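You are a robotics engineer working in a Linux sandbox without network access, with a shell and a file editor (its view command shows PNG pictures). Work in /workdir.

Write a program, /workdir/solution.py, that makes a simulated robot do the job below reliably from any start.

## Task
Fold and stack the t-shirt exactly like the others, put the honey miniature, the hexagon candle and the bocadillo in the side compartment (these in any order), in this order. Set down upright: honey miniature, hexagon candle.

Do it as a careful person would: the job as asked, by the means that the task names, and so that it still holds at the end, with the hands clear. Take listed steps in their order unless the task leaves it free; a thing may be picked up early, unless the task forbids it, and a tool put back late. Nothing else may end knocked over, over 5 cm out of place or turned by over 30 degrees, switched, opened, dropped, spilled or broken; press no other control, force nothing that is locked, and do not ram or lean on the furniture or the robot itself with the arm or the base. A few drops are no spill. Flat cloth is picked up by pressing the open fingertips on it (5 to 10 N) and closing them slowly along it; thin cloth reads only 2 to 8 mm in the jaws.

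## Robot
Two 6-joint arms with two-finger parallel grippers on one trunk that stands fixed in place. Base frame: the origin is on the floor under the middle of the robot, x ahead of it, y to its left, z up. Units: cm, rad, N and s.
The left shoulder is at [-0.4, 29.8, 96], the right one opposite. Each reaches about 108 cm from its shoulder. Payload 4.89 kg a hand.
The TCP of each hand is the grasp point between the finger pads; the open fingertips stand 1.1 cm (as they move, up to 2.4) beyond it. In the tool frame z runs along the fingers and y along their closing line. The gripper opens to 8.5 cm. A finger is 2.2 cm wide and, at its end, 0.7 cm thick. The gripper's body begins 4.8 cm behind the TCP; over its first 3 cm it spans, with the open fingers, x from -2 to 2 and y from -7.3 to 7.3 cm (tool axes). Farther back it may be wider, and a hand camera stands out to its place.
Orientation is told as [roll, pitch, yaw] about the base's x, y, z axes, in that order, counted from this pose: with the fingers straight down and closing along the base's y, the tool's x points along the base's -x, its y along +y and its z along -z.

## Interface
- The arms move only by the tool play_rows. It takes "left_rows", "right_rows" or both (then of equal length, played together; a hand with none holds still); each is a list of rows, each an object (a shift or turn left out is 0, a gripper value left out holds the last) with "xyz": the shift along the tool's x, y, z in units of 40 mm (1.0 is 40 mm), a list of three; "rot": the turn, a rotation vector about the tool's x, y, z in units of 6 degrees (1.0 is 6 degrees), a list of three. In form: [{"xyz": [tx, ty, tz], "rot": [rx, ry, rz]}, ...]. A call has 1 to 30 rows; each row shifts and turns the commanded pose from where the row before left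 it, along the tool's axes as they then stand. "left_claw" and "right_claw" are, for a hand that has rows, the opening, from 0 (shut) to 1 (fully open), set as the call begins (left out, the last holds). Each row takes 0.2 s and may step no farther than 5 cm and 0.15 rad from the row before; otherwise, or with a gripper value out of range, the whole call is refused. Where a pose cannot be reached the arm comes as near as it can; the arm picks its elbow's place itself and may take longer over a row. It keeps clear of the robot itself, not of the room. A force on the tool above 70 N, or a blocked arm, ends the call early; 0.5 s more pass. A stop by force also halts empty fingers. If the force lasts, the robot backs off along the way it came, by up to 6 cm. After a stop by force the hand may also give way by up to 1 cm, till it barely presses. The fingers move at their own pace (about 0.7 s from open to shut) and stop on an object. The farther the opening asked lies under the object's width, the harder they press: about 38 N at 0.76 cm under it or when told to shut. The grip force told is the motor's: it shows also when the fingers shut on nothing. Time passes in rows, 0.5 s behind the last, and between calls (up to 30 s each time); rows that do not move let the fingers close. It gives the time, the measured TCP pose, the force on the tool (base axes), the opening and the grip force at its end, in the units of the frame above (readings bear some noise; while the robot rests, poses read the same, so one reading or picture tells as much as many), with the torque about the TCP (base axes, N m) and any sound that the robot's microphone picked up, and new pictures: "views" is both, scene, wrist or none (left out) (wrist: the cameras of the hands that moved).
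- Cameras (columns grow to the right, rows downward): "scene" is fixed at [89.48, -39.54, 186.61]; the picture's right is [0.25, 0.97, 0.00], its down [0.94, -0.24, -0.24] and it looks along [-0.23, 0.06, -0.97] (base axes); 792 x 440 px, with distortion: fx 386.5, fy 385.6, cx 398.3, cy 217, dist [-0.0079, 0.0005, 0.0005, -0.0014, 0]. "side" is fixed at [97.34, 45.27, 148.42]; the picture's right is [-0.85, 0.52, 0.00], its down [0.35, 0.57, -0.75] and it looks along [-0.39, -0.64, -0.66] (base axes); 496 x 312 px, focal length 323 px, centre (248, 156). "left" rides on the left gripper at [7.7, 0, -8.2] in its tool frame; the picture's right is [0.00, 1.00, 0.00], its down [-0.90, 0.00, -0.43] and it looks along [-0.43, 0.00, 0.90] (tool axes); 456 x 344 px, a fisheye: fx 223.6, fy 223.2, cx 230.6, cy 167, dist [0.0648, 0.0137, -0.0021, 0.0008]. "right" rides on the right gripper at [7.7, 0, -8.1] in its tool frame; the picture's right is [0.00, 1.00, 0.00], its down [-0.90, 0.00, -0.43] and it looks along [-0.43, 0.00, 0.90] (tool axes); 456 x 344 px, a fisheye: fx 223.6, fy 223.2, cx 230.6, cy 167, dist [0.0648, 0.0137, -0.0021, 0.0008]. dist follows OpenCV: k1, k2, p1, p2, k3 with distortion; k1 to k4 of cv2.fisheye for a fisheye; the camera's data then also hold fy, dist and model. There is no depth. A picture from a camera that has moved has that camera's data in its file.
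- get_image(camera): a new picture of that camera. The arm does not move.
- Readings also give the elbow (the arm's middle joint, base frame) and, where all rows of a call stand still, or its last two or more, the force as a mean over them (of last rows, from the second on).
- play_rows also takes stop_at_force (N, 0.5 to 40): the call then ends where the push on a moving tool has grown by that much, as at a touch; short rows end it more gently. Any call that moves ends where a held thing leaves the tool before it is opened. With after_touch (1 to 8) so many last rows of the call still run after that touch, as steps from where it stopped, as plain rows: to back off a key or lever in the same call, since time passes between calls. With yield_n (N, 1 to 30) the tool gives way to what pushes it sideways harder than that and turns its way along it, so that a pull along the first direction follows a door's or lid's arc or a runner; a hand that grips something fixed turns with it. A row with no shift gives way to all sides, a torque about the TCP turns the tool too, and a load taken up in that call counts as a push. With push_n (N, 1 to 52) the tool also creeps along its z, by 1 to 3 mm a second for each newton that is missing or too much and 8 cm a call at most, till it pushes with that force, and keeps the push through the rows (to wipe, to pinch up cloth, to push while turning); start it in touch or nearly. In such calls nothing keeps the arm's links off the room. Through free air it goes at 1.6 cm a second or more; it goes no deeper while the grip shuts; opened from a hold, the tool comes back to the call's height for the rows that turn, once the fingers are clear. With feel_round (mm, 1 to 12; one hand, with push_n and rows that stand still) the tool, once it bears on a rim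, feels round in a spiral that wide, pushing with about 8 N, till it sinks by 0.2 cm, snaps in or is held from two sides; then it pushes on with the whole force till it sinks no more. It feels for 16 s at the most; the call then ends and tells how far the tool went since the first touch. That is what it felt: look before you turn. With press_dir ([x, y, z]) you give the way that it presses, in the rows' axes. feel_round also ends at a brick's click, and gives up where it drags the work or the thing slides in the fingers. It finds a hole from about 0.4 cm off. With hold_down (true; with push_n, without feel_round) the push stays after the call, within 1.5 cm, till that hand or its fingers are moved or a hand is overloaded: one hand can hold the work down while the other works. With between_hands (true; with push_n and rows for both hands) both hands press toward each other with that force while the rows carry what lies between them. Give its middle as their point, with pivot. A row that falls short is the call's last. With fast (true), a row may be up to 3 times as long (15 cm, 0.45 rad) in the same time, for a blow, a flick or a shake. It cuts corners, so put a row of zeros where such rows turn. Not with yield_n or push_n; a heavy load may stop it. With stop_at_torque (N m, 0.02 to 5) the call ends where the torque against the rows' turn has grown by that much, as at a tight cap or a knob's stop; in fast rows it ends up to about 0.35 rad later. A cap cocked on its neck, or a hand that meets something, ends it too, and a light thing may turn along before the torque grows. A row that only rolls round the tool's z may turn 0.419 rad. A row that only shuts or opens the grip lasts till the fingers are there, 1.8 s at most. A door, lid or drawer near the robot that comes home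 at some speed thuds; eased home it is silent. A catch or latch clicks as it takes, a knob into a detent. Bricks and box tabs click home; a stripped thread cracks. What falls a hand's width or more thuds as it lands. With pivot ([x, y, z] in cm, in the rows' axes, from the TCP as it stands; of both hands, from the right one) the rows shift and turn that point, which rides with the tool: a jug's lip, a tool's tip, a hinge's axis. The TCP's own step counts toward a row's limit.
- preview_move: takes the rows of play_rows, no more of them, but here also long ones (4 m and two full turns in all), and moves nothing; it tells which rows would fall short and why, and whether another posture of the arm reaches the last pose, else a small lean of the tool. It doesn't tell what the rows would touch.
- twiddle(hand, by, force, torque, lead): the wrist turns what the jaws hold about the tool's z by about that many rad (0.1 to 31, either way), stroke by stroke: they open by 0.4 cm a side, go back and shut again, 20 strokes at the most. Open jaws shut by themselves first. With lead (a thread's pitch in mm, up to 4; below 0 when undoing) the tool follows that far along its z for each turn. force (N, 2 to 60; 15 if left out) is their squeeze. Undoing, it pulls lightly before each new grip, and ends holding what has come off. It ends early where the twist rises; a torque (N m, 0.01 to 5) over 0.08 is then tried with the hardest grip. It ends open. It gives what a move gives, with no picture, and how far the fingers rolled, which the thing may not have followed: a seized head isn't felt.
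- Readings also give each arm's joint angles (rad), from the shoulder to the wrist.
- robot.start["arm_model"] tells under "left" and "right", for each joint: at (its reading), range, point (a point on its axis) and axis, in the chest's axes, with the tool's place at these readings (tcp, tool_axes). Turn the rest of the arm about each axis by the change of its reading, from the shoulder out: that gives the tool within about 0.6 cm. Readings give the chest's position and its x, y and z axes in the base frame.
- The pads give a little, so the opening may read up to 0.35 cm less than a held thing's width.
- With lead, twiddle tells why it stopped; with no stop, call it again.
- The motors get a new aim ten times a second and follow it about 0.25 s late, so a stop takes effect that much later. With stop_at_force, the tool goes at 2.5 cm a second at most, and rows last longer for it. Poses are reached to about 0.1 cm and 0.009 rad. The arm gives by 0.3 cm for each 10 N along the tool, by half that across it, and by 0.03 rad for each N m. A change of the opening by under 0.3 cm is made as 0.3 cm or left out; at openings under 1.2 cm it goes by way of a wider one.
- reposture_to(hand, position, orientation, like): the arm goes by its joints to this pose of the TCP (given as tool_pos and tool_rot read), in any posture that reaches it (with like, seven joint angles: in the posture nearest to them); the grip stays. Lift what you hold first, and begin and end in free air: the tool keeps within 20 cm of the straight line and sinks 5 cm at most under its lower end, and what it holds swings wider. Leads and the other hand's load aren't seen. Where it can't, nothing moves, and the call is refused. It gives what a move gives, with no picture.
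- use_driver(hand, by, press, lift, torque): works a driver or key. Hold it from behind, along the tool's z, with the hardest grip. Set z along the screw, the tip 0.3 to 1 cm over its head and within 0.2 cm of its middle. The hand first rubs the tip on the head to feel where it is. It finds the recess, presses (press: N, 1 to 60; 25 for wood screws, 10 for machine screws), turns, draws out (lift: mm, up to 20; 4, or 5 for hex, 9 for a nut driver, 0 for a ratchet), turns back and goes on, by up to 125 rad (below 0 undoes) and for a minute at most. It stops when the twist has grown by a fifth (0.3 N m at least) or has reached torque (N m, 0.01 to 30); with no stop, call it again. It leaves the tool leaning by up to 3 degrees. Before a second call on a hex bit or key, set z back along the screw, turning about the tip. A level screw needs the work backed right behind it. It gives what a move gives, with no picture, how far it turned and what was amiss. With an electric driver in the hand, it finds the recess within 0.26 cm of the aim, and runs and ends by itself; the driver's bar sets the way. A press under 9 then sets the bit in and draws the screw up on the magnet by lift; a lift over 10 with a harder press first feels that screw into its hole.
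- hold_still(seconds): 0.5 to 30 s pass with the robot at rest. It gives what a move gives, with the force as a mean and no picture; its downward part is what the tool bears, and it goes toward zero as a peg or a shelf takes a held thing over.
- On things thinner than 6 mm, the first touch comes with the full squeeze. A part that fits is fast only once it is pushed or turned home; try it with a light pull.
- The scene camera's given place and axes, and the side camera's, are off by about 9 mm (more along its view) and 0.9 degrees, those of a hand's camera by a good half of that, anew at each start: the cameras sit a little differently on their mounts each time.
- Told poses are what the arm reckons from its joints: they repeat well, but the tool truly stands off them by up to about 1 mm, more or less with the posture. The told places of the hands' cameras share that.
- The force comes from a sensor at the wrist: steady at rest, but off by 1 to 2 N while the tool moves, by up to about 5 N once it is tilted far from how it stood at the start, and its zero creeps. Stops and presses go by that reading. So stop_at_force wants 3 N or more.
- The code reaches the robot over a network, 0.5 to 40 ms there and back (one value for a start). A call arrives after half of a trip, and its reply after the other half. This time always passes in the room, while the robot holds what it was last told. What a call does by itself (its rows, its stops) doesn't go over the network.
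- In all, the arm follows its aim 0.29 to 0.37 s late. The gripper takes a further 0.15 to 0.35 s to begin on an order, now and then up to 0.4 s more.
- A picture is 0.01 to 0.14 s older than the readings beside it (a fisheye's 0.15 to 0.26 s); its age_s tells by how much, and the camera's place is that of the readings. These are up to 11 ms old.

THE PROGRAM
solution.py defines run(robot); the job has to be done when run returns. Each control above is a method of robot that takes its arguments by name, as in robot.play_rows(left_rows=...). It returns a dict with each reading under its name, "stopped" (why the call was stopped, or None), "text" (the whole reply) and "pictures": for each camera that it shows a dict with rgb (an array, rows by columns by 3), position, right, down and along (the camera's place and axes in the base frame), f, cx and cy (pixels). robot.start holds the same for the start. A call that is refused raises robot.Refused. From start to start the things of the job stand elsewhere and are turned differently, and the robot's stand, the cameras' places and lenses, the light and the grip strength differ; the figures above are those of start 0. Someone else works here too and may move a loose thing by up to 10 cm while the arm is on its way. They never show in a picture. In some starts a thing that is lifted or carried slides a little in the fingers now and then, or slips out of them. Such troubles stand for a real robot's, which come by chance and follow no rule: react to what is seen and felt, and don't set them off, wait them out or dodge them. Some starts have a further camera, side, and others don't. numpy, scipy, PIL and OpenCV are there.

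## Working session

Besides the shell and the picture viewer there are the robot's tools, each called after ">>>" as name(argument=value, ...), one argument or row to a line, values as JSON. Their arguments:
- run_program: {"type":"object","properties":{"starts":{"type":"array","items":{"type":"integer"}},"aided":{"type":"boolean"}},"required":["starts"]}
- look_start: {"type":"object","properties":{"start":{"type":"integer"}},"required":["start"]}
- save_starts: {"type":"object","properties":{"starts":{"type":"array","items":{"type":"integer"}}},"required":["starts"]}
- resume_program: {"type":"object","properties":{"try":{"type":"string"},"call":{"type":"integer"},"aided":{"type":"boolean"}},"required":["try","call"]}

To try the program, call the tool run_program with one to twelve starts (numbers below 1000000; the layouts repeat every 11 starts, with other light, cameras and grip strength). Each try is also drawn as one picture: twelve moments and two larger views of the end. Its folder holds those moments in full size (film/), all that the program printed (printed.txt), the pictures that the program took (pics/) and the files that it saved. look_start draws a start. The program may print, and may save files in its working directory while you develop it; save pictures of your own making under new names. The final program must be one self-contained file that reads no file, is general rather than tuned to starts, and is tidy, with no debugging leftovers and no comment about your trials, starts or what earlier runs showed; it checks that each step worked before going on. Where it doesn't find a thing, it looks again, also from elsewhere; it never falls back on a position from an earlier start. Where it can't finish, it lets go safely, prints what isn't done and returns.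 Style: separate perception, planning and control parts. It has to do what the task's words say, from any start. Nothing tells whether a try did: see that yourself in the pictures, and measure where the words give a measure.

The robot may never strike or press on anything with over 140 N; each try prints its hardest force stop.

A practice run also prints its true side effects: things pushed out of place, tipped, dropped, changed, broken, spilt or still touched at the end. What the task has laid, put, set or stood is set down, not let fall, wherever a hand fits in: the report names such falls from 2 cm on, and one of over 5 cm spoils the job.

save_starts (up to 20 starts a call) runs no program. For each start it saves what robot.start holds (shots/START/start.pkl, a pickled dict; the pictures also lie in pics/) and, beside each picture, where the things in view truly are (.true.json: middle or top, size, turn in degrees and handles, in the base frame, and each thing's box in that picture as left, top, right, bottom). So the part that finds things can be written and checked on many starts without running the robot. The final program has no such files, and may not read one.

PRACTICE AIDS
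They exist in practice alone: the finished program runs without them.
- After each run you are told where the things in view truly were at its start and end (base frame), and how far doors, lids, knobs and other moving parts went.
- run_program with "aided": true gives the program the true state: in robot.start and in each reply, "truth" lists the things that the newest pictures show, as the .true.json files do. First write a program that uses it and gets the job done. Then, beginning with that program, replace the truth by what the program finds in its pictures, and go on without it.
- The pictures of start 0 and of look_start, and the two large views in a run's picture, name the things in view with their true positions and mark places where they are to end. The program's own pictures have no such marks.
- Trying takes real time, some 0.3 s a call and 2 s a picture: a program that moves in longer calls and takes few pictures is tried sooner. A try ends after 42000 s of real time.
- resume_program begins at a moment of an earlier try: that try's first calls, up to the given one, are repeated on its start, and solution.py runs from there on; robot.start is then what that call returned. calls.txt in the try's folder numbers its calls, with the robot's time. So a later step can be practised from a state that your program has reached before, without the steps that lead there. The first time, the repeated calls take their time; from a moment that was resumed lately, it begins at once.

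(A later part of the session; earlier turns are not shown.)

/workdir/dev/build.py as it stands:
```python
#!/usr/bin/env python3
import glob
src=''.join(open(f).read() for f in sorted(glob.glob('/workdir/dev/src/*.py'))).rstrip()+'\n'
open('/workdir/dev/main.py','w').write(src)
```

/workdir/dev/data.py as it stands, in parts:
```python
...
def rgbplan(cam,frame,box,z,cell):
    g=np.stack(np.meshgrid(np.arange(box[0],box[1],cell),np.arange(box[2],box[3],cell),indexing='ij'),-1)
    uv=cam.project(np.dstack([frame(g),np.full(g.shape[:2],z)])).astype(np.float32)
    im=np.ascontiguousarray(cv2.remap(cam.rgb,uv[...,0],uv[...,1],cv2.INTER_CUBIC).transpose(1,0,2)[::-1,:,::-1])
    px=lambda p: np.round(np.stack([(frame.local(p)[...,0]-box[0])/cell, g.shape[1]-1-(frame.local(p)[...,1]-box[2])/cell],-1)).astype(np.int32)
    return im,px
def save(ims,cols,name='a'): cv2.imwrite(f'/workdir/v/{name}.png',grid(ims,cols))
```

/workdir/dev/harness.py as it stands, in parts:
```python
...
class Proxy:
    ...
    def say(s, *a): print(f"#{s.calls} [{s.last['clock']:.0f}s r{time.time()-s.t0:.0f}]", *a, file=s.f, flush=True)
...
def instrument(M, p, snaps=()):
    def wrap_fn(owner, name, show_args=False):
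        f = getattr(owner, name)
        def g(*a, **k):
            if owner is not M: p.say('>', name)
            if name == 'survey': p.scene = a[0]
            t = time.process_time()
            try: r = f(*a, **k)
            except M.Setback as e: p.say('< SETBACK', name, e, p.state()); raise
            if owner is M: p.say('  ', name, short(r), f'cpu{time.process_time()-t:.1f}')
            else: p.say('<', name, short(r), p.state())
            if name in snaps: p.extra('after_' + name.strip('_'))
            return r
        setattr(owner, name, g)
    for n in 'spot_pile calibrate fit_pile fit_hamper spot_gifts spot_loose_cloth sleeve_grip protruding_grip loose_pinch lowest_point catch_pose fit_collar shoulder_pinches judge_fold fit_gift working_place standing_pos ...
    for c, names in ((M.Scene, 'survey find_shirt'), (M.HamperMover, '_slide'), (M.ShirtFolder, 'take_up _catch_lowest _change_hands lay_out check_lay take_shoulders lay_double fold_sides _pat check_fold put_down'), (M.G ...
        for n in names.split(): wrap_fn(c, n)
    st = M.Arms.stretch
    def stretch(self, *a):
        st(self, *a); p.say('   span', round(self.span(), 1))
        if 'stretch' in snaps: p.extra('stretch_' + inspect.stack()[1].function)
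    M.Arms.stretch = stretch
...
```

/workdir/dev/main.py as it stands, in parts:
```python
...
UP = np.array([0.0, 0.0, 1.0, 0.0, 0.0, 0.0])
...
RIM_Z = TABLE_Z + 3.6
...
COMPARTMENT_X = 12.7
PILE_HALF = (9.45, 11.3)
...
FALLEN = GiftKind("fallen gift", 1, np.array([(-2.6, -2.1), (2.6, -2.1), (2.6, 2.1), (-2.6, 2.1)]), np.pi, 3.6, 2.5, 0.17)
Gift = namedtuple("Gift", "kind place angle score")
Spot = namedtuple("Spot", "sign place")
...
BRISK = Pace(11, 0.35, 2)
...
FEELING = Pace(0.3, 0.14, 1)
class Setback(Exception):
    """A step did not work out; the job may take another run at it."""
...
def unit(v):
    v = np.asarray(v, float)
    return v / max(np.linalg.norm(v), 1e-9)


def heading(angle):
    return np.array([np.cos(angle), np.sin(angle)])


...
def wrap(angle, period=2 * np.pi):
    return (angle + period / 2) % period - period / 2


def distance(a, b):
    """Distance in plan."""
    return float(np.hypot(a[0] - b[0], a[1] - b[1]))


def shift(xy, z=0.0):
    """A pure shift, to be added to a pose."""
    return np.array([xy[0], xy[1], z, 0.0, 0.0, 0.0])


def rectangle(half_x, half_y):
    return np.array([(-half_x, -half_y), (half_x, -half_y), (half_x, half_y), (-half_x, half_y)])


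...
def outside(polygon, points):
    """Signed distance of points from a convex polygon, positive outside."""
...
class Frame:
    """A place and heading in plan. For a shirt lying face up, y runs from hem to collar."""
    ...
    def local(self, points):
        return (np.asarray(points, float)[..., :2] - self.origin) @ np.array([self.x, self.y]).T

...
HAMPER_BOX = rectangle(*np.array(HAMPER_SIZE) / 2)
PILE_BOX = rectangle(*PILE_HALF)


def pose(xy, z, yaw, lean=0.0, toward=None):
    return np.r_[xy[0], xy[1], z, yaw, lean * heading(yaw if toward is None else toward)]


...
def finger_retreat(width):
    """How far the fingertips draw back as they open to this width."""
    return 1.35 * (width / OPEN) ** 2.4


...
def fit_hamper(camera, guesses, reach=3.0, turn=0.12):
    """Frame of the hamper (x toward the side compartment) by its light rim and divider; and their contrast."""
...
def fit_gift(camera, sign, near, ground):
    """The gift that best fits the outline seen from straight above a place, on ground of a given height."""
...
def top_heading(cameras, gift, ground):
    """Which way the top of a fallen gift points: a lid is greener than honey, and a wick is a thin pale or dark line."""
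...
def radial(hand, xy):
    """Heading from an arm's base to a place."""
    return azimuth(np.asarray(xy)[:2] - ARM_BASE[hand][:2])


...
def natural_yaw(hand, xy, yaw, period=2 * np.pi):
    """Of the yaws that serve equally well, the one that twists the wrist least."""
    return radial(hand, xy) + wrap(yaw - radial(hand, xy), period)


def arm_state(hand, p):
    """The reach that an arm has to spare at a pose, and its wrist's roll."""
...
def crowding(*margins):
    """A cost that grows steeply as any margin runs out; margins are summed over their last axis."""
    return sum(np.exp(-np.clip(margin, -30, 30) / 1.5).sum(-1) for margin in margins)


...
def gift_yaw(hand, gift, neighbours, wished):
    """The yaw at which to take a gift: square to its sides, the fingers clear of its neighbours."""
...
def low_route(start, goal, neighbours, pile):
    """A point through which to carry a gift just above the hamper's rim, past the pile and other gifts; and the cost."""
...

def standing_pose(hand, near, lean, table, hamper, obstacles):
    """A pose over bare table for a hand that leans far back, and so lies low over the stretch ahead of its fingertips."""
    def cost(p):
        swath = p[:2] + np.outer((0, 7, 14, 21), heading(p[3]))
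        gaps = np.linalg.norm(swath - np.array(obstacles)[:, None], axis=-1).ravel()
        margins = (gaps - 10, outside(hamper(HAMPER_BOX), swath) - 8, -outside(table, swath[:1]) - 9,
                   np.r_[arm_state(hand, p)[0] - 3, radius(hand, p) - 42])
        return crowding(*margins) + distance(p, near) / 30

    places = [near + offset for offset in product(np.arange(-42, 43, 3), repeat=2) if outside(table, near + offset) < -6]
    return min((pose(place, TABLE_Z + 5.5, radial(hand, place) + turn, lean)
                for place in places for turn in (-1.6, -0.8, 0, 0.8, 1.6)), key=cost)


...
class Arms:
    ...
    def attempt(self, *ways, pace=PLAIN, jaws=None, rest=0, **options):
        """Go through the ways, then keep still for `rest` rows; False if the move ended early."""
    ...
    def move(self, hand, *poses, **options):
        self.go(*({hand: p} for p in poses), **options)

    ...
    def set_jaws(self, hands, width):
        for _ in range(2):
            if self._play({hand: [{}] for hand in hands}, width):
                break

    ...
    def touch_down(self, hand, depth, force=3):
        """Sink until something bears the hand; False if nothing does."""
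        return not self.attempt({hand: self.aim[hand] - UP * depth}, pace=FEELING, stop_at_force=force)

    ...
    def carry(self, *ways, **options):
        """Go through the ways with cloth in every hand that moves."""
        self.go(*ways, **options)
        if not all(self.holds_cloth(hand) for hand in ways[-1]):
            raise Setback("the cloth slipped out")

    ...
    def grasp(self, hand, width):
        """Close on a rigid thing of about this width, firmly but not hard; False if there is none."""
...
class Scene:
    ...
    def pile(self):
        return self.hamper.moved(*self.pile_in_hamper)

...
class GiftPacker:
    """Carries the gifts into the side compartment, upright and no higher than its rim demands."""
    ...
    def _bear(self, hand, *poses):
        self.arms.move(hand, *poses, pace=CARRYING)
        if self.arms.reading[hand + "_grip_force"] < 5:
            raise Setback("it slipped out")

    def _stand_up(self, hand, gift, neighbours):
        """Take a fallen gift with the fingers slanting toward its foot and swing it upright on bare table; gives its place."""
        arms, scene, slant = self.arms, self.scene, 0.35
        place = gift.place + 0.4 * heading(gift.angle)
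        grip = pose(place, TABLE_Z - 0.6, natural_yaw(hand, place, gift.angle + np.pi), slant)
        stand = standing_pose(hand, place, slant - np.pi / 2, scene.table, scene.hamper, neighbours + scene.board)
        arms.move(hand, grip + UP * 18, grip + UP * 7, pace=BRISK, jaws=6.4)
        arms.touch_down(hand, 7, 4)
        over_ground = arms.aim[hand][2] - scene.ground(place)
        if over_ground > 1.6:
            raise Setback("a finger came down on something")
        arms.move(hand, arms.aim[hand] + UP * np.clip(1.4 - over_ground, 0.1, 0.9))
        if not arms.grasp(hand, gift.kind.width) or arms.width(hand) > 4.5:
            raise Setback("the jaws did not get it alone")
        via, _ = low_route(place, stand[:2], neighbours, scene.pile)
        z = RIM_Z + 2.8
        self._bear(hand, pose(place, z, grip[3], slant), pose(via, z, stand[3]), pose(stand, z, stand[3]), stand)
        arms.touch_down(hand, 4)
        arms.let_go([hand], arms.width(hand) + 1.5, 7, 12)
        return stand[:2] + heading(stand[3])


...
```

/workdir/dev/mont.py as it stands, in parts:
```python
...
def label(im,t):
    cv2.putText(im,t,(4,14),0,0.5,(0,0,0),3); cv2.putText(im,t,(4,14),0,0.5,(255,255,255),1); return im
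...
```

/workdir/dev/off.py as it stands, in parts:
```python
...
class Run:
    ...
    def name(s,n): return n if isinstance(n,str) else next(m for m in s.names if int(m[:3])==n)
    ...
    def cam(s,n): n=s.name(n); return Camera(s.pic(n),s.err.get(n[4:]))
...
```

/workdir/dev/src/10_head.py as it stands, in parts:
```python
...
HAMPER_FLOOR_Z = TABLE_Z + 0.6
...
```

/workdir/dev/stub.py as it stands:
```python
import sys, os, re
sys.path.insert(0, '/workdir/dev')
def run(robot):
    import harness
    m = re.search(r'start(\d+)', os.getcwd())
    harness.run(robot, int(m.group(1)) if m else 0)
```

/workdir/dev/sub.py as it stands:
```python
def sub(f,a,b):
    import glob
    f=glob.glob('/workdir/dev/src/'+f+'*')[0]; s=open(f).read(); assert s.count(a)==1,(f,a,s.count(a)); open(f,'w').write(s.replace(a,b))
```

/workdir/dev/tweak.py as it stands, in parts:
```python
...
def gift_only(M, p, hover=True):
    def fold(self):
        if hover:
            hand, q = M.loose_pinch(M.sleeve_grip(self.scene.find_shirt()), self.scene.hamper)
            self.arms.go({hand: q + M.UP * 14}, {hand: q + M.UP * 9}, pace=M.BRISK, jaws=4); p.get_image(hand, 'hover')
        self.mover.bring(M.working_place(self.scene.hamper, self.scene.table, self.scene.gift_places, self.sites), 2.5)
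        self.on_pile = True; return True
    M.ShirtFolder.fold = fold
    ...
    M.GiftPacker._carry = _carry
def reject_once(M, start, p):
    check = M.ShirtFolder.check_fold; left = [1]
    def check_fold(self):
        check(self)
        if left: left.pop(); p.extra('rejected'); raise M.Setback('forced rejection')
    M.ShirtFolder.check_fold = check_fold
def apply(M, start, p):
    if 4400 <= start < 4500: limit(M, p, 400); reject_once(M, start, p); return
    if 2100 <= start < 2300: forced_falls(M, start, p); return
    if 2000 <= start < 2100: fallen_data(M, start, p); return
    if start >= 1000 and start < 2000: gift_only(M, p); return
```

View /workdir/runs/032_start7701/film.png

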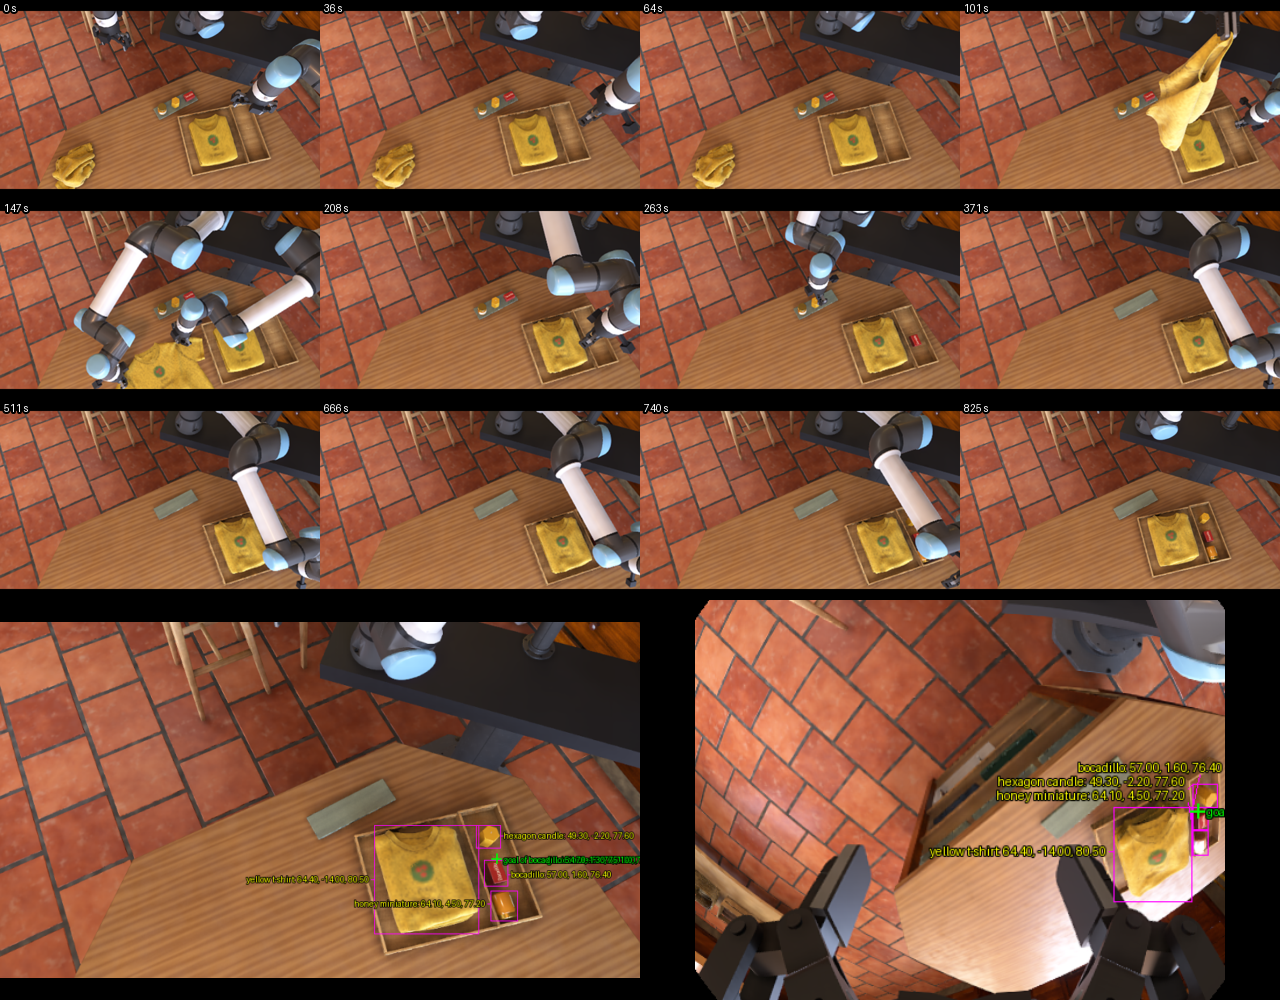

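```bash
cd /workdir/dev; python - <<'EOF'
from off import *
r=Run('032','7701')
close=[n for n in r.names[40:] if n[4:]=='right' and r.cam(n).position[2]<105]
print(close)
h,_=fit_hamper(r.cam(218),[r.hamper],11,.5); print(h.origin,np.degrees(h.angle))
ims=[]
sel=[r.name(k) for k in (191,206,208,221,223,225)]+[n for n in close if int(n[:3])>233 and h.local(r.cam(n).position)[1]<-2][::4][:6]
for n in sel:
    c=r.cam(n)
    if n[:3]=='208': 
        F=Frame((57.5,-40.2),h.angle); im,px=rgbplan(c,F,(-7,7,-9,9),80,.06)
    else: im,px=rgbplan(c,h,(6,20,-15,3),77.5,.06)
    if int(n[:3])>210:
        g=fit_gift(c,1,h((12.7,-8.3)),HAMPER_FLOOR_Z); print(n,g.kind.name,h.local(g.place),round(np.degrees(wrap(g.angle-h.angle))),round(g.score,2), round(np.degrees(wrap(top_heading([c],g,HAMPER_FLOOR_Z)-h.angle))))
    ims.append(label(im,n))
save(ims,6)
EOF
```

```text
['167_right', '191_right', '193_right', '206_right', '208_right', '221_right', '223_right', '225_right', '231_right', '233_right', '267_right', '269_right', '271_right', '280_right', '282_right', '291_right', '293_right', '295_right', '304_right', '306_right', '314_right', '316_right', '318_right', '327_right', '329_right', '338_right', '340_right', '342_right', '353_right', '355_right', '363_right', '365_right', '367_right', '378_right', '380_right', '389_right', '391_right', '393_right', '404_right', '406_right', '414_right', '416_right', '418_right', '429_right', '431_right', '439_right', '441_right', '443_right', '454_right', '456_right', '464_right', '466_right', '468_right', '479_right', '481_right', '489_right', '491_right', '494_right', '504_right', '506_right', '514_right', '517_right', '519_right', '529_right', '531_right', '539_right', '542_right', '544_right']
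[59.75  2.01] 213.37691188483726
221_right fallen gift [ 10.83 -10.53] -178 0.66 -178
223_right fallen gift [ 10.82 -10.25] -177 0.73 -177
225_right hexagon candle [11.26 -9.38] 120 0.63 -60
267_right fallen gift [ 10.82 -10.29] -177 0.72 -177
293_right fallen gift [ 11.04 -10.77] -176 0.85 -176
318_right fallen gift [ 11.14 -11.03] -174 0.66 -174
363_right fallen gift [ 11.33 -10.89] -179 0.62 -179
391_right fallen gift [ 11.56 -10.44] -175 0.79 -175
418_right fallen gift [ 11.56 -10.54] -175 0.7 -175
```

View /workdir/v/a.png

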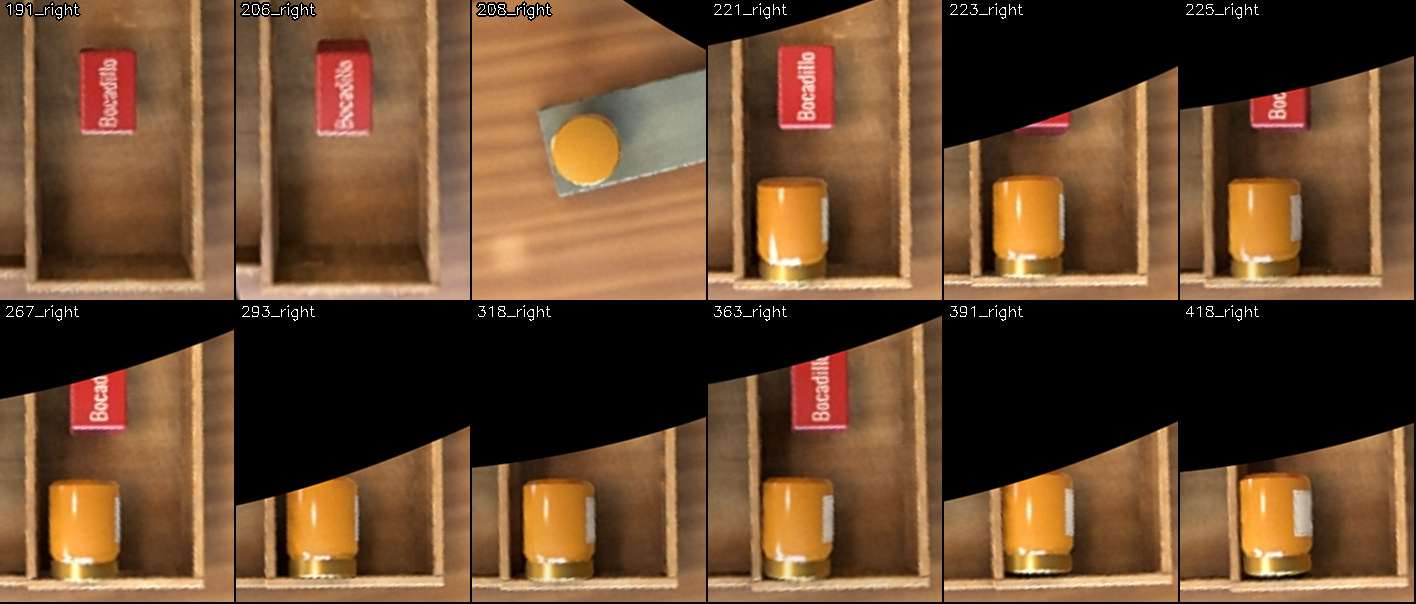

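```bash
cd /workdir/dev; python - <<'EOF'
from sub import sub
sub('20', '''PILE_BOX = rectangle(*PILE_HALF)
''', '''COMPARTMENT_BOX = rectangle(4.7, 13.4) + (COMPARTMENT_X, 0)
PILE_BOX = rectangle(*PILE_HALF)
''')
sub('60', '''def standing_pose(hand, near,''', '''def push_for_room(gift, hamper, neighbours):
    """How far to push a fallen gift toward its right so that a finger fits in on either side of it."""
    lying, inside = Frame(gift.place, gift.angle), outside(hamper(COMPARTMENT_BOX), gift.place) < 0

    def cost(push):
        fingers = lying(rectangle(FALLEN_JAWS / 2 + 0.75, 1.1) + (push, 0.4))
        walls = -outside(hamper(COMPARTMENT_BOX), fingers) if inside else outside(hamper(HAMPER_BOX), fingers)
        gaps = [walls] + [np.linalg.norm(fingers - neighbour, axis=1) - 2.6 for neighbour in neighbours]
        return crowding(4 * np.concatenate(gaps)) + 0.1 * abs(push)

    return min(np.arange(-12, 13) / 4, key=cost)


def standing_pose(hand, near,''')
sub('10', '''Gift = namedtuple("Gift",''', '''FALLEN_JAWS = 6.0
Gift = namedtuple("Gift",''')
sub('90', '''        arms.move(hand, grip + UP * 18, grip + UP * 7, pace=BRISK, jaws=6.4)
        arms.touch_down(hand, 7, 4)
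''', '''        arms.move(hand, grip + UP * 18, grip + UP * 7, pace=BRISK, jaws=FALLEN_JAWS)
        self._push_aside(hand, push_for_room(gift, scene.hamper, neighbours) * Frame(place, gift.angle).x)
        arms.touch_down(hand, arms.aim[hand][2] - grip[2], 4)
''')
sub('90', '''        via, _ = low_route(place, stand[:2], neighbours, scene.pile)
        z = RIM_Z + 2.8
        self._bear(hand, pose(place, z, grip[3], slant),''', '''        place, z = arms.aim[hand][:2], RIM_Z + 2.8
        via, _ = low_route(place, stand[:2], neighbours, scene.pile)
        self._bear(hand, pose(place, z, grip[3], slant),''')
sub('90', '''    def _stand_up(self, hand, gift, neighbours):''', '''    def _push_aside(self, hand, push):
        """Roll a fallen gift along between the open fingers, their tips just above the hamper's rim."""
        arms = self.arms
        if np.linalg.norm(push) > 0.3:
            if arms.touch_down(hand, arms.aim[hand][2] - RIM_Z - 0.1, 4):
                raise Setback("a finger came down on something")
            goal = arms.aim[hand] + shift(push)
            arms.attempt({hand: goal + shift(1.4 * unit(push))}, pace=FEELING, stop_at_force=8)
            arms.move(hand, goal)

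    def _stand_up(self, hand, gift, neighbours):''')
s=open('tweak.py').read()
s=s.replace('''def reject_once(''','''def falls_inside(M, start, p):
    rng = np.random.default_rng(start); gift_only(M, p, False); carry = M.GiftPacker._carry; done = set()
    def _carry(self, hand, gift, slot, neighbours):
        if gift.kind.sign < 0 or gift.kind.name in done or len(done) > 1: return carry(self, hand, gift, slot, neighbours)
        done.add(gift.kind.name); arms, scene, width = self.arms, self.scene, gift.kind.width
        over_foot = max(0.4, gift.kind.height - 3.4) - M.finger_retreat(width)
        yaw = M.gift_yaw(hand, gift, neighbours, M.radial(hand, gift.place))
        grip = M.pose(gift.place, M.BOARD_Z + over_foot + 1, yaw)
        arms.move(hand, grip + M.UP * 11, grip + M.UP * 6, pace=M.BRISK, jaws=width + 2.5)
        arms.move(hand, grip); arms.grasp(hand, width)
        z = M.RIM_Z + 3.8
        for _ in range(300):
            turn = rng.choice([0, np.pi, 0, np.pi, np.pi / 2, 0.5, np.pi - .5]) + rng.normal() * .08
            at = slot + scene.hamper.x * rng.choice([-1.9, 1.9]) * abs(np.cos(turn)) ** 4 + scene.hamper.y * np.sign(scene.hamper.local(slot)[1]) * rng.uniform(0, 1.5)
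            y2 = M.natural_yaw(hand, at, scene.hamper.angle + turn); q = M.pose(at, z + 4 * (abs(np.cos(turn)) < .9) * 0.3, y2, -1.2)
            sp, roll = M.arm_state(hand, q); sw = at + np.outer((5, 9), M.heading(y2))
            if sp > 2 and abs(roll) < 2.8 and M.outside(scene.pile(M.PILE_BOX), sw).min() > 3 and all(np.linalg.norm(sw - n, axis=1).min() > 4 for n in neighbours): break
        arms.move(hand, M.pose(gift.place, z + 9, yaw), M.pose(at, z + 9, y2), q + M.UP * 9, pace=M.CARRYING)
        arms.move(hand, q + M.UP * 3); arms.touch_down(hand, 3)
        arms.set_jaws([hand], width + 2.5); arms.move(hand, arms.aim[hand] + M.UP * 12)
        p.say('TOPPLED', gift.kind.name, scene.hamper.local(at), np.degrees(turn)); scene.gifts = [M.Spot(1, at)] + [g for g in scene.gifts if M.distance(g.place, gift.place) > 2.5]
    M.GiftPacker._carry = _carry
def reject_once(''')
s=s.replace("    if 2100 <= start < 2300:","    if 2300 <= start < 2600: falls_inside(M, start, p); return\n    if 2100 <= start < 2300:")
open('tweak.py','w').write(s)
s=open('harness.py').read()
s=s.replace("working_place standing_pose'","working_place standing_pose push_for_room top_heading'")
open('harness.py','w').write(s)
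EOF
python build.py; python dry.py fallen 2>/dev/null | tr '\n' ';' | cut -c1-900; echo; grep -h '!!\|Trace\|Error' /tmp/dry/log[0-9]*.txt | cut -c1-150 | head -5
python - <<'EOF'
from main import *
h=Frame((60,0),3.6)
for xy,a in (((10.3,-10.4),np.pi),((10.8,-10.4),0),((12.7,-9),0),((15.2,-9),0),((12.7,-11.3),np.pi/2),((12,-9),.6),((11,-9),.3),((20.3,0),0),((25,0),0),((12.7,-5),np.pi/2)):
    g=Gift(FALLEN,h(xy),h.angle+a,1); p=push_for_room(g,h,[h((12.7,0))]); print(xy,round(a,1),p,h.local(g.place+p*Frame(g.place,g.angle).x).round(1))
EOF
```

```text
Done.;layout 0 clock 290 calls 221;Done.;layout 1 clock 290 calls 221;Done.;layout 2 clock 299 calls 223;Done.;layout 3 clock 258 calls 200;Done.;layout 4 clock 260 calls 200;Done.;layout 5 clock 259 calls 203;Done.;layout 6 clock 257 calls 200;Done.;layout 7 clock 290 calls 221;Done.;layout 8 clock 259 calls 200;Done.;layout 9 clock 292 calls 221;Done.;layout 10 clock 296 calls 224;

(10.3, -10.4) 3.1 -2.25 [ 12.6 -10.4]
(10.8, -10.4) 0 1.75 [ 12.6 -10.4]
(12.7, -9) 0 0.0 [12.7 -9. ]
(15.2, -9) 0 -2.5 [12.7 -9. ]
(12.7, -11.3) 1.6 3.0 [12.7 -8.3]
(12, -9) 0.6 1.0 [12.8 -8.4]
(11, -9) 0.3 1.75 [12.7 -8.5]
(20.3, 0) 0 3.0 [23.3  0. ]
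(25, 0) 0 0.0 [25. -0.]
(12.7, -5) 1.6 -2.5 [12.7 -7.5]
```

```bash
cd /workdir; cp dev/stub.py solution.py
```

```text
(no output)
```

>>> run_program(
  starts=[2300,2301,2302,2303,2304,2305,2306,2307,2308,2309,2310,2311],
  aided=true,
)

```text
start 2300: the program ran to its end; ended at 363 s after 213 calls; force stops 0; side effects: none; picture: runs/033_start2300/film.png
truly, at the start (base frame, cm): yellow t-shirt middle [95.2, -68.1, 77.7], its own corners (two of the hem, then the upper outer ends) [[97.3, -65.3, 74.7], [94.1, -66.7, 74.6], [84.8, -66.6, 74.6], [103.9, -73.1, 75.0]], the middle of its top edge [93.8, -72.6, 74.7], 19% lying open; honey miniature middle [57.5, -40.2, 78.1], turned 137.0 degrees; side compartment top [54.6, 1.3, 75.1], turned 120.0 degrees; hexagon candle middle [52.1, -35.3, 77.8], turned 137.0 degrees; bocadillo middle [46.3, -29.9, 76.6], turned 137.0 degrees; folded yellow t-shirt middle [63.5, -13.9, 78.2], turned 121.0 degrees; gift hamper middle [61.1, -9.7, 76.3], turned 120.0 degrees; folded yellow t-shirt middle [63.2, -13.7, 76.1], turned 120.0 degrees; gift board middle [51.8, -34.9, 74.9], turned 137.0 degrees
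truly, at the end (base frame, cm): yellow t-shirt middle [95.2, -68.1, 77.7], its own corners (two of the hem, then the upper outer ends) [[97.3, -65.3, 74.7], [94.1, -66.7, 74.6], [84.8, -66.6, 74.6], [103.9, -73.1, 75.0]], the middle of its top edge [93.8, -72.6, 74.7], 19% lying open; honey miniature middle [54.5, 1.5, 77.9], turned 49.0 degrees; side compartment top [54.7, 1.5, 75.1], turned 121.0 degrees; hexagon candle middle [47.3, -3.0, 77.6], turned -90.0 degrees; bocadillo middle [61.5, 5.8, 76.4], turned -147.0 degrees
Setback with a gift: it does not stand in the compartment
Setback with a gift: it does not stand in the compartment
Done.

start 2301: the program ran to its end; ended at 440 s after 261 calls; force stops 0; side effects: none; picture: runs/033_start2301/film.png
truly, at the start (base frame, cm): yellow t-shirt middle [77.2, -4.7, 77.7], its own corners (two of the hem, then the upper outer ends) [[80.7, -4.3, 74.7], [77.5, -3.0, 74.6], [71.2, 3.8, 74.6], [79.7, -14.6, 75.0]], the middle of its top edge [73.0, -6.9, 74.7], 19% lying open; honey miniature middle [73.7, 45.1, 78.1], turned 86.0 degrees; side compartment top [97.6, 70.1, 75.1], turned 86.0 degrees; hexagon candle middle [74.2, 52.4, 77.8], turned 86.0 degrees; bocadillo middle [74.7, 60.3, 76.6], turned 86.0 degrees
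truly, at the end (base frame, cm): yellow t-shirt middle [73.9, -6.4, 77.5], its own corners (two of the hem, then the upper outer ends) [[77.0, -3.3, 74.7], [72.6, -4.0, 74.6], [63.3, -3.3, 74.6], [80.5, -14.6, 75.0]], the middle of its top edge [72.2, -9.9, 74.7], 21% lying open; honey miniature middle [105.9, 68.9, 77.9], turned 90.0 degrees; side compartment top [97.1, 70.0, 75.1], turned 86.0 degrees; hexagon candle middle [88.9, 70.5, 77.6], turned 60.0 degrees; bocadillo middle [96.5, 70.3, 76.4], turned -4.0 degrees
Setback with a gift: it does not stand in the compartment
Setback with a gift: it does not stand in the compartment
Setback with a gift: a finger came down on something
Setback with a gift: a finger came down on something
Done.

start 2302: the program ran to its end; ended at 183 s after 123 calls; force stops 0; side effects: none; picture: runs/033_start2302/film.png
truly, at the start (base frame, cm): yellow t-shirt middle [82.4, -68.8, 77.7], its own corners (two of the hem, then the upper outer ends) [[85.0, -66.4, 74.7], [81.6, -67.3, 74.6], [72.4, -65.7, 74.6], [90.3, -75.2, 75.0]], the middle of its top edge [80.4, -73.1, 74.7], 19% lying open; honey miniature middle [43.4, -29.7, 78.1], turned -45.0 degrees; side compartment top [46.5, 2.8, 75.1], turned 146.0 degrees; hexagon candle middle [48.6, -34.9, 77.8], turned -45.0 degrees; bocadillo middle [54.2, -40.4, 76.6], turned -45.0 degrees; gift board middle [49.0, -35.2, 74.9], turned -45.0 degrees; folded yellow t-shirt middle [61.0, -7.1, 78.2], turned 146.0 degrees; gift hamper middle [57.0, -4.4, 76.3], turned 146.0 degrees; folded yellow t-shirt middle [61.2, -7.8, 76.1], turned 145.0 degrees
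truly, at the end (base frame, cm): yellow t-shirt middle [82.4, -68.8, 77.7], its own corners (two of the hem, then the upper outer ends) [[85.0, -66.4, 74.7], [81.6, -67.3, 74.6], [72.4, -65.7, 74.6], [90.3, -75.2, 75.0]], the middle of its top edge [80.4, -73.1, 74.7], 19% lying open; honey miniature middle [48.4, 8.2, 77.2], turned -18.0 degrees; side compartment top [46.7, 2.4, 75.1], turned 146.0 degrees; hexagon candle middle [46.4, -2.4, 77.6], turned 25.0 degrees; bocadillo middle [46.4, 2.6, 76.4], turned 55.0 degrees
Setback with a gift: it does not stand in the compartment
Done.

start 2303: the program ran to its end; ended at 231 s after 147 calls; force stops 0; side effects: none; picture: runs/033_start2303/film.png
truly, at the start (base frame, cm): yellow t-shirt middle [89.9, -82.7, 77.7], its own corners (two of the hem, then the upper outer ends) [[92.7, -80.4, 74.7], [89.2, -81.1, 74.6], [80.2, -78.8, 74.6], [97.3, -89.6, 75.0]], the middle of its top edge [87.6, -86.8, 74.7], 19% lying open; honey miniature middle [51.3, -40.7, 78.1], turned 156.0 degrees; side compartment top [44.4, -5.0, 75.1], turned 142.0 degrees; hexagon candle middle [44.6, -37.7, 77.8], turned 156.0 degrees; bocadillo middle [37.4, -34.5, 76.6], turned 156.0 degrees; gift board middle [44.1, -37.5, 74.9], turned 156.0 degrees; gift hamper middle [54.5, -12.8, 76.3], turned 142.0 degrees; folded yellow t-shirt middle [58.4, -15.7, 78.2], turned 143.0 degrees; folded yellow t-shirt middle [58.5, -16.5, 76.1], turned 142.0 degrees
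truly, at the end (base frame, cm): yellow t-shirt middle [89.9, -82.7, 77.7], its own corners (two of the hem, then the upper outer ends) [[92.7, -80.4, 74.7], [89.2, -81.1, 74.6], [80.2, -78.8, 74.6], [97.3, -89.6, 75.0]], the middle of its top edge [87.6, -86.8, 74.7], 19% lying open; honey miniature middle [39.3, -11.7, 77.9], turned 142.0 degrees; side compartment top [44.4, -5.0, 75.1], turned 142.0 degrees; hexagon candle middle [44.3, -5.1, 77.6], turned 112.0 degrees; bocadillo middle [49.2, 1.5, 76.4], turned -128.0 degrees
Setback with a gift: it does not stand in the compartment
Done.

start 2304: the program ran to its end; ended at 273 s after 166 calls; force stops 0; side effects: none; picture: runs/033_start2304/film.png
truly, at the start (base frame, cm): yellow t-shirt middle [91.8, -69.5, 77.7], its own corners (two of the hem, then the upper outer ends) [[94.5, -67.2, 74.7], [91.0, -67.9, 74.6], [82.0, -65.8, 74.6], [99.3, -76.2, 75.0]], the middle of its top edge [89.6, -73.7, 74.7], 19% lying open; honey miniature middle [49.8, -36.1, 78.1], turned 140.0 degrees; side compartment top [47.2, -3.6, 75.1], turned 150.0 degrees; hexagon candle middle [44.2, -31.5, 77.8], turned 140.0 degrees; bocadillo middle [38.1, -26.4, 76.6], turned 140.0 degrees; gift board middle [43.8, -31.2, 74.9], turned 140.0 degrees; folded yellow t-shirt middle [62.5, -12.3, 78.2], turned 150.0 degrees; gift hamper middle [58.3, -10.0, 76.3], turned 150.0 degrees; folded yellow t-shirt middle [62.6, -12.9, 76.1], turned 150.0 degrees
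truly, at the end (base frame, cm): yellow t-shirt middle [91.8, -69.5, 77.7], its own corners (two of the hem, then the upper outer ends) [[94.5, -67.2, 74.7], [91.0, -67.9, 74.6], [82.0, -65.8, 74.6], [99.3, -76.2, 75.0]], the middle of its top edge [89.6, -73.7, 74.7], 19% lying open; honey miniature middle [42.9, -10.9, 77.9], turned 138.0 degrees; side compartment top [47.2, -3.6, 75.1], turned 150.0 degrees; hexagon candle middle [47.1, -3.6, 77.6], turned 120.0 degrees; bocadillo middle [51.2, 3.5, 76.4], turned -120.0 degrees
Setback with a gift: it does not stand in the compartment
Setback with a gift: a finger came down on something
Done.

start 2305: the program ran to its end; ended at 185 s after 122 calls; force stops 0; side effects: none; picture: runs/033_start2305/film.png
truly, at the start (base frame, cm): yellow t-shirt middle [95.2, -59.2, 77.7], its own corners (two of the hem, then the upper outer ends) [[98.2, -57.3, 74.7], [94.7, -57.5, 74.6], [86.1, -54.0, 74.6], [101.6, -67.0, 75.0]], the middle of its top edge [92.4, -63.0, 74.7], 19% lying open; honey miniature middle [54.6, -25.8, 78.1], turned 144.0 degrees; side compartment top [54.7, 8.9, 75.1], turned 125.0 degrees; hexagon candle middle [48.7, -21.5, 77.8], turned 144.0 degrees; bocadillo middle [42.4, -16.8, 76.6], turned 144.0 degrees; folded yellow t-shirt middle [64.8, -5.6, 78.2], turned 125.0 degrees; gift hamper middle [62.0, -1.6, 76.3], turned 125.0 degrees; folded yellow t-shirt middle [64.2, -5.2, 76.1], turned 124.0 degrees; gift board middle [48.3, -21.2, 74.9], turned 144.0 degrees
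truly, at the end (base frame, cm): yellow t-shirt middle [95.2, -59.2, 77.7], its own corners (two of the hem, then the upper outer ends) [[98.2, -57.3, 74.7], [94.7, -57.5, 74.6], [86.1, -54.0, 74.6], [101.6, -67.0, 75.0]], the middle of its top edge [92.4, -63.0, 74.7], 19% lying open; honey miniature middle [54.6, 8.9, 77.9], turned -158.0 degrees; side compartment top [54.7, 8.9, 75.1], turned 125.0 degrees; hexagon candle middle [47.8, 4.1, 77.6], turned 155.0 degrees; bocadillo middle [61.3, 13.4, 76.4], turned -145.0 degrees
Setback with a gift: stopped in row 5 (right hand): the held thing left the tool; the commanded pose is now the measured one
Done.

start 2306: the program ran to its end; ended at 238 s after 149 calls; force stops 0; side effects: gift hamper was pushed out of place; picture: runs/033_start2306/film.png
truly, at the start (base frame, cm): yellow t-shirt middle [91.1, -76.5, 77.7], its own corners (two of the hem, then the upper outer ends) [[93.5, -74.0, 74.7], [90.2, -75.1, 74.6], [81.0, -74.0, 74.6], [99.3, -82.4, 75.0]], the middle of its top edge [89.4, -81.0, 74.7], 19% lying open; honey miniature middle [43.2, -30.6, 78.1], turned -46.0 degrees; side compartment top [60.2, -2.5, 75.1], turned 113.0 degrees; hexagon candle middle [48.3, -35.8, 77.8], turned -46.0 degrees; bocadillo middle [53.8, -41.4, 76.6], turned -46.0 degrees; gift board middle [48.6, -36.2, 74.9], turned -46.0 degrees; gift hamper middle [65.2, -14.4, 76.3], turned 113.0 degrees; folded yellow t-shirt middle [67.1, -18.8, 78.2], turned 113.0 degrees; folded yellow t-shirt middle [67.1, -19.0, 76.1], turned 112.0 degrees
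truly, at the end (base frame, cm): yellow t-shirt middle [91.1, -76.5, 77.7], its own corners (two of the hem, then the upper outer ends) [[93.5, -74.0, 74.7], [90.2, -75.1, 74.6], [81.0, -74.0, 74.6], [99.3, -82.4, 75.0]], the middle of its top edge [89.4, -81.0, 74.7], 19% lying open; honey miniature middle [67.9, 16.2, 77.9], turned 17.0 degrees; side compartment top [59.5, 13.9, 75.1], turned 114.0 degrees; hexagon candle middle [54.9, 14.8, 77.6], turned 26.0 degrees; bocadillo middle [51.8, 10.8, 76.4], turned 24.0 degrees
Stopped: the hamper would not slide
Not done: bring the hamper back to its place

start 2307: the program ran to its end; ended at 338 s after 213 calls; force stops 0; side effects: none; picture: runs/033_start2307/film.png
truly, at the start (base frame, cm): yellow t-shirt middle [88.8, -81.0, 77.7], its own corners (two of the hem, then the upper outer ends) [[89.8, -77.6, 74.7], [87.3, -80.1, 74.6], [78.6, -83.4, 74.6], [98.8, -82.4, 75.0]], the middle of its top edge [89.3, -85.7, 74.7], 19% lying open; honey miniature middle [38.6, -35.9, 78.1], turned 117.0 degrees; side compartment top [56.9, -7.0, 75.1], turned 124.0 degrees; hexagon candle middle [35.3, -29.4, 77.8], turned 117.0 degrees; bocadillo middle [31.7, -22.3, 76.6], turned 117.0 degrees; gift board middle [35.1, -28.9, 74.9], turned 117.0 degrees; gift hamper middle [64.0, -17.7, 76.3], turned 124.0 degrees; folded yellow t-shirt middle [66.7, -21.7, 78.2], turned 124.0 degrees; folded yellow t-shirt middle [66.1, -21.4, 76.1], turned 123.0 degrees
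truly, at the end (base frame, cm): yellow t-shirt middle [88.8, -81.0, 77.7], its own corners (two of the hem, then the upper outer ends) [[89.8, -77.6, 74.7], [87.3, -80.1, 74.6], [78.6, -83.4, 74.6], [98.8, -82.4, 75.0]], the middle of its top edge [89.3, -85.7, 74.7], 19% lying open; honey miniature middle [61.1, -5.2, 77.9], turned -169.0 degrees; side compartment top [56.9, -7.2, 75.1], turned 123.0 degrees; hexagon candle middle [47.8, -13.8, 77.6], turned -115.0 degrees; bocadillo middle [64.6, -2.0, 76.4], turned 37.0 degrees
Setback with a gift: it does not stand in the compartment
Setback with a gift: it does not stand in the compartment
Done.

start 2308: the program ran to its end; ended at 355 s after 225 calls; force stops 0; side effects: gift hamper was pushed out of place; gift honey was dropped, not set down; picture: runs/033_start2308/film.png
truly, at the start (base frame, cm): yellow t-shirt middle [86.4, -62.8, 77.7], its own corners (two of the hem, then the upper outer ends) [[89.0, -60.5, 74.7], [85.6, -61.2, 74.6], [76.5, -59.2, 74.6], [93.9, -69.5, 75.0]], the middle of its top edge [84.2, -67.0, 74.7], 20% lying open; honey miniature middle [59.5, -38.9, 78.1], turned 135.0 degrees; side compartment top [52.8, -1.6, 75.1], turned 141.0 degrees; hexagon candle middle [54.3, -33.8, 77.8], turned 135.0 degrees; bocadillo middle [48.7, -28.2, 76.6], turned 135.0 degrees; gift hamper middle [62.7, -9.7, 76.3], turned 141.0 degrees; folded yellow t-shirt middle [66.5, -12.7, 78.2], turned 141.0 degrees; folded yellow t-shirt middle [66.5, -13.4, 76.1], turned 140.0 degrees; gift board middle [54.0, -33.4, 74.9], turned 135.0 degrees
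truly, at the end (base frame, cm): yellow t-shirt middle [86.4, -62.8, 77.7], its own corners (two of the hem, then the upper outer ends) [[89.0, -60.5, 74.7], [85.6, -61.2, 74.6], [76.5, -59.2, 74.6], [93.9, -69.5, 75.0]], the middle of its top edge [84.2, -67.0, 74.7], 20% lying open; honey miniature middle [44.9, 10.9, 77.2], turned 142.0 degrees; side compartment top [48.6, 11.4, 75.1], turned 135.0 degrees; hexagon candle middle [49.8, 12.7, 77.6], turned -15.0 degrees; bocadillo middle [54.5, 16.9, 76.4], turned -136.0 degrees
Setback with a gift: it does not stand in the compartment
Setback with a gift: it does not stand in the compartment
Stopped: the hamper would not slide
Not done: bring the hamper back to its place

start 2309: the program ran to its end; ended at 375 s after 221 calls; force stops 0; side effects: none; picture: runs/033_start2309/film.png
truly, at the start (base frame, cm): yellow t-shirt middle [96.4, -67.8, 77.7], its own corners (two of the hem, then the upper outer ends) [[99.4, -66.0, 74.7], [95.9, -66.2, 74.6], [87.3, -62.8, 74.6], [102.9, -75.6, 75.0]], the middle of its top edge [93.6, -71.6, 74.7], 20% lying open; honey miniature middle [45.2, -28.2, 78.1], turned -14.0 degrees; side compartment top [66.3, 3.9, 75.1], turned 129.0 degrees; hexagon candle middle [52.3, -29.9, 77.8], turned -14.0 degrees; bocadillo middle [60.0, -31.8, 76.6], turned -14.0 degrees; gift board middle [52.8, -30.1, 74.9], turned -14.0 degrees
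truly, at the end (base frame, cm): yellow t-shirt middle [96.4, -67.8, 77.7], its own corners (two of the hem, then the upper outer ends) [[99.4, -66.0, 74.7], [95.9, -66.2, 74.6], [87.3, -62.8, 74.6], [102.9, -75.6, 75.0]], the middle of its top edge [93.6, -71.6, 74.7], 20% lying open; honey miniature middle [59.4, -1.1, 77.9], turned 148.0 degrees; side compartment top [66.3, 4.0, 75.1], turned 128.0 degrees; hexagon candle middle [72.4, 9.0, 77.6], turned 158.0 degrees; bocadillo middle [64.2, 2.6, 76.4], turned 38.0 degrees
Setback with a gift: it does not stand in the compartment
Setback with a gift: it does not stand in the compartment
Done.

start 2310: the program ran to its end; ended at 434 s after 279 calls; force stops 0; side effects: none; picture: runs/033_start2310/film.png
truly, at the start (base frame, cm): yellow t-shirt middle [86.6, -64.5, 77.7], its own corners (two of the hem, then the upper outer ends) [[89.2, -62.2, 74.7], [85.8, -63.0, 74.6], [76.7, -61.2, 74.6], [94.3, -71.0, 75.0]], the middle of its top edge [84.5, -68.8, 74.7], 20% lying open; honey miniature middle [53.6, -21.0, 78.1], turned -67.0 degrees; side compartment top [58.3, 8.3, 75.1], turned 142.0 degrees; hexagon candle middle [56.5, -27.7, 77.8], turned -67.0 degrees; bocadillo middle [59.6, -34.9, 76.6], turned -67.0 degrees; folded yellow t-shirt middle [72.1, -2.6, 78.2], turned 142.0 degrees; gift hamper middle [68.3, 0.4, 76.3], turned 142.0 degrees; folded yellow t-shirt middle [72.2, -3.3, 76.1], turned 141.0 degrees; gift board middle [56.7, -28.1, 74.9], turned -67.0 degrees
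truly, at the end (base frame, cm): yellow t-shirt middle [86.6, -64.5, 77.7], its own corners (two of the hem, then the upper outer ends) [[89.2, -62.2, 74.7], [85.8, -63.0, 74.6], [76.7, -61.2, 74.6], [94.3, -71.0, 75.0]], the middle of its top edge [84.5, -68.8, 74.7], 20% lying open; honey miniature middle [51.8, 0.7, 77.2], turned -7.0 degrees; side compartment top [58.3, 8.3, 75.1], turned 142.0 degrees; hexagon candle middle [62.9, 14.6, 77.6], turned 53.0 degrees; bocadillo middle [58.1, 8.0, 76.4], turned 51.0 degrees
Setback with a gift: it does not stand in the compartment
Setback with a gift: it does not stand in the compartment
Setback with a gift: a finger came down on something
Setback with a gift: a finger came down on something
Setback with a gift: a finger came down on something
Setback with a gift: a finger came down on something
Done.

start 2311: the program ran to its end; ended at 526 s after 323 calls; force stops 0; side effects: none; picture: runs/033_start2311/film.png
truly, at the start (base frame, cm): yellow t-shirt middle [95.2, -68.1, 77.7], its own corners (two of the hem, then the upper outer ends) [[97.3, -65.3, 74.7], [94.1, -66.7, 74.6], [84.8, -66.6, 74.6], [103.9, -73.1, 75.0]], the middle of its top edge [93.8, -72.6, 74.7], 19% lying open; honey miniature middle [57.5, -40.2, 78.1], turned 137.0 degrees; side compartment top [54.6, 1.3, 75.1], turned 120.0 degrees; hexagon candle middle [52.1, -35.3, 77.8], turned 137.0 degrees; bocadillo middle [46.3, -29.9, 76.6], turned 137.0 degrees; folded yellow t-shirt middle [63.5, -13.9, 78.2], turned 121.0 degrees; gift hamper middle [61.1, -9.7, 76.3], turned 120.0 degrees; folded yellow t-shirt middle [63.2, -13.7, 76.1], turned 120.0 degrees; gift board middle [51.8, -34.9, 74.9],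 turned 137.0 degrees
truly, at the end (base frame, cm): yellow t-shirt middle [95.2, -68.1, 77.7], its own corners (two of the hem, then the upper outer ends) [[97.3, -65.3, 74.7], [94.1, -66.7, 74.6], [84.8, -66.6, 74.6], [103.9, -73.1, 75.0]], the middle of its top edge [93.8, -72.6, 74.7], 19% lying open; honey miniature middle [54.8, 1.4, 77.9], turned -79.0 degrees; side compartment top [54.8, 1.3, 75.1], turned 122.0 degrees; hexagon candle middle [47.4, -3.2, 77.6], turned -91.0 degrees; bocadillo middle [61.9, 6.0, 76.4], turned -144.0 degrees
Setback with a gift: it does not stand in the compartment
Setback with a gift: the jaws did not get it alone
Setback with a gift: it does not stand in the compartment
Setback with a gift: a finger came down on something
Setback with a gift: a finger came down on something
Setback with a gift: the jaws closed on nothing
Done.
```

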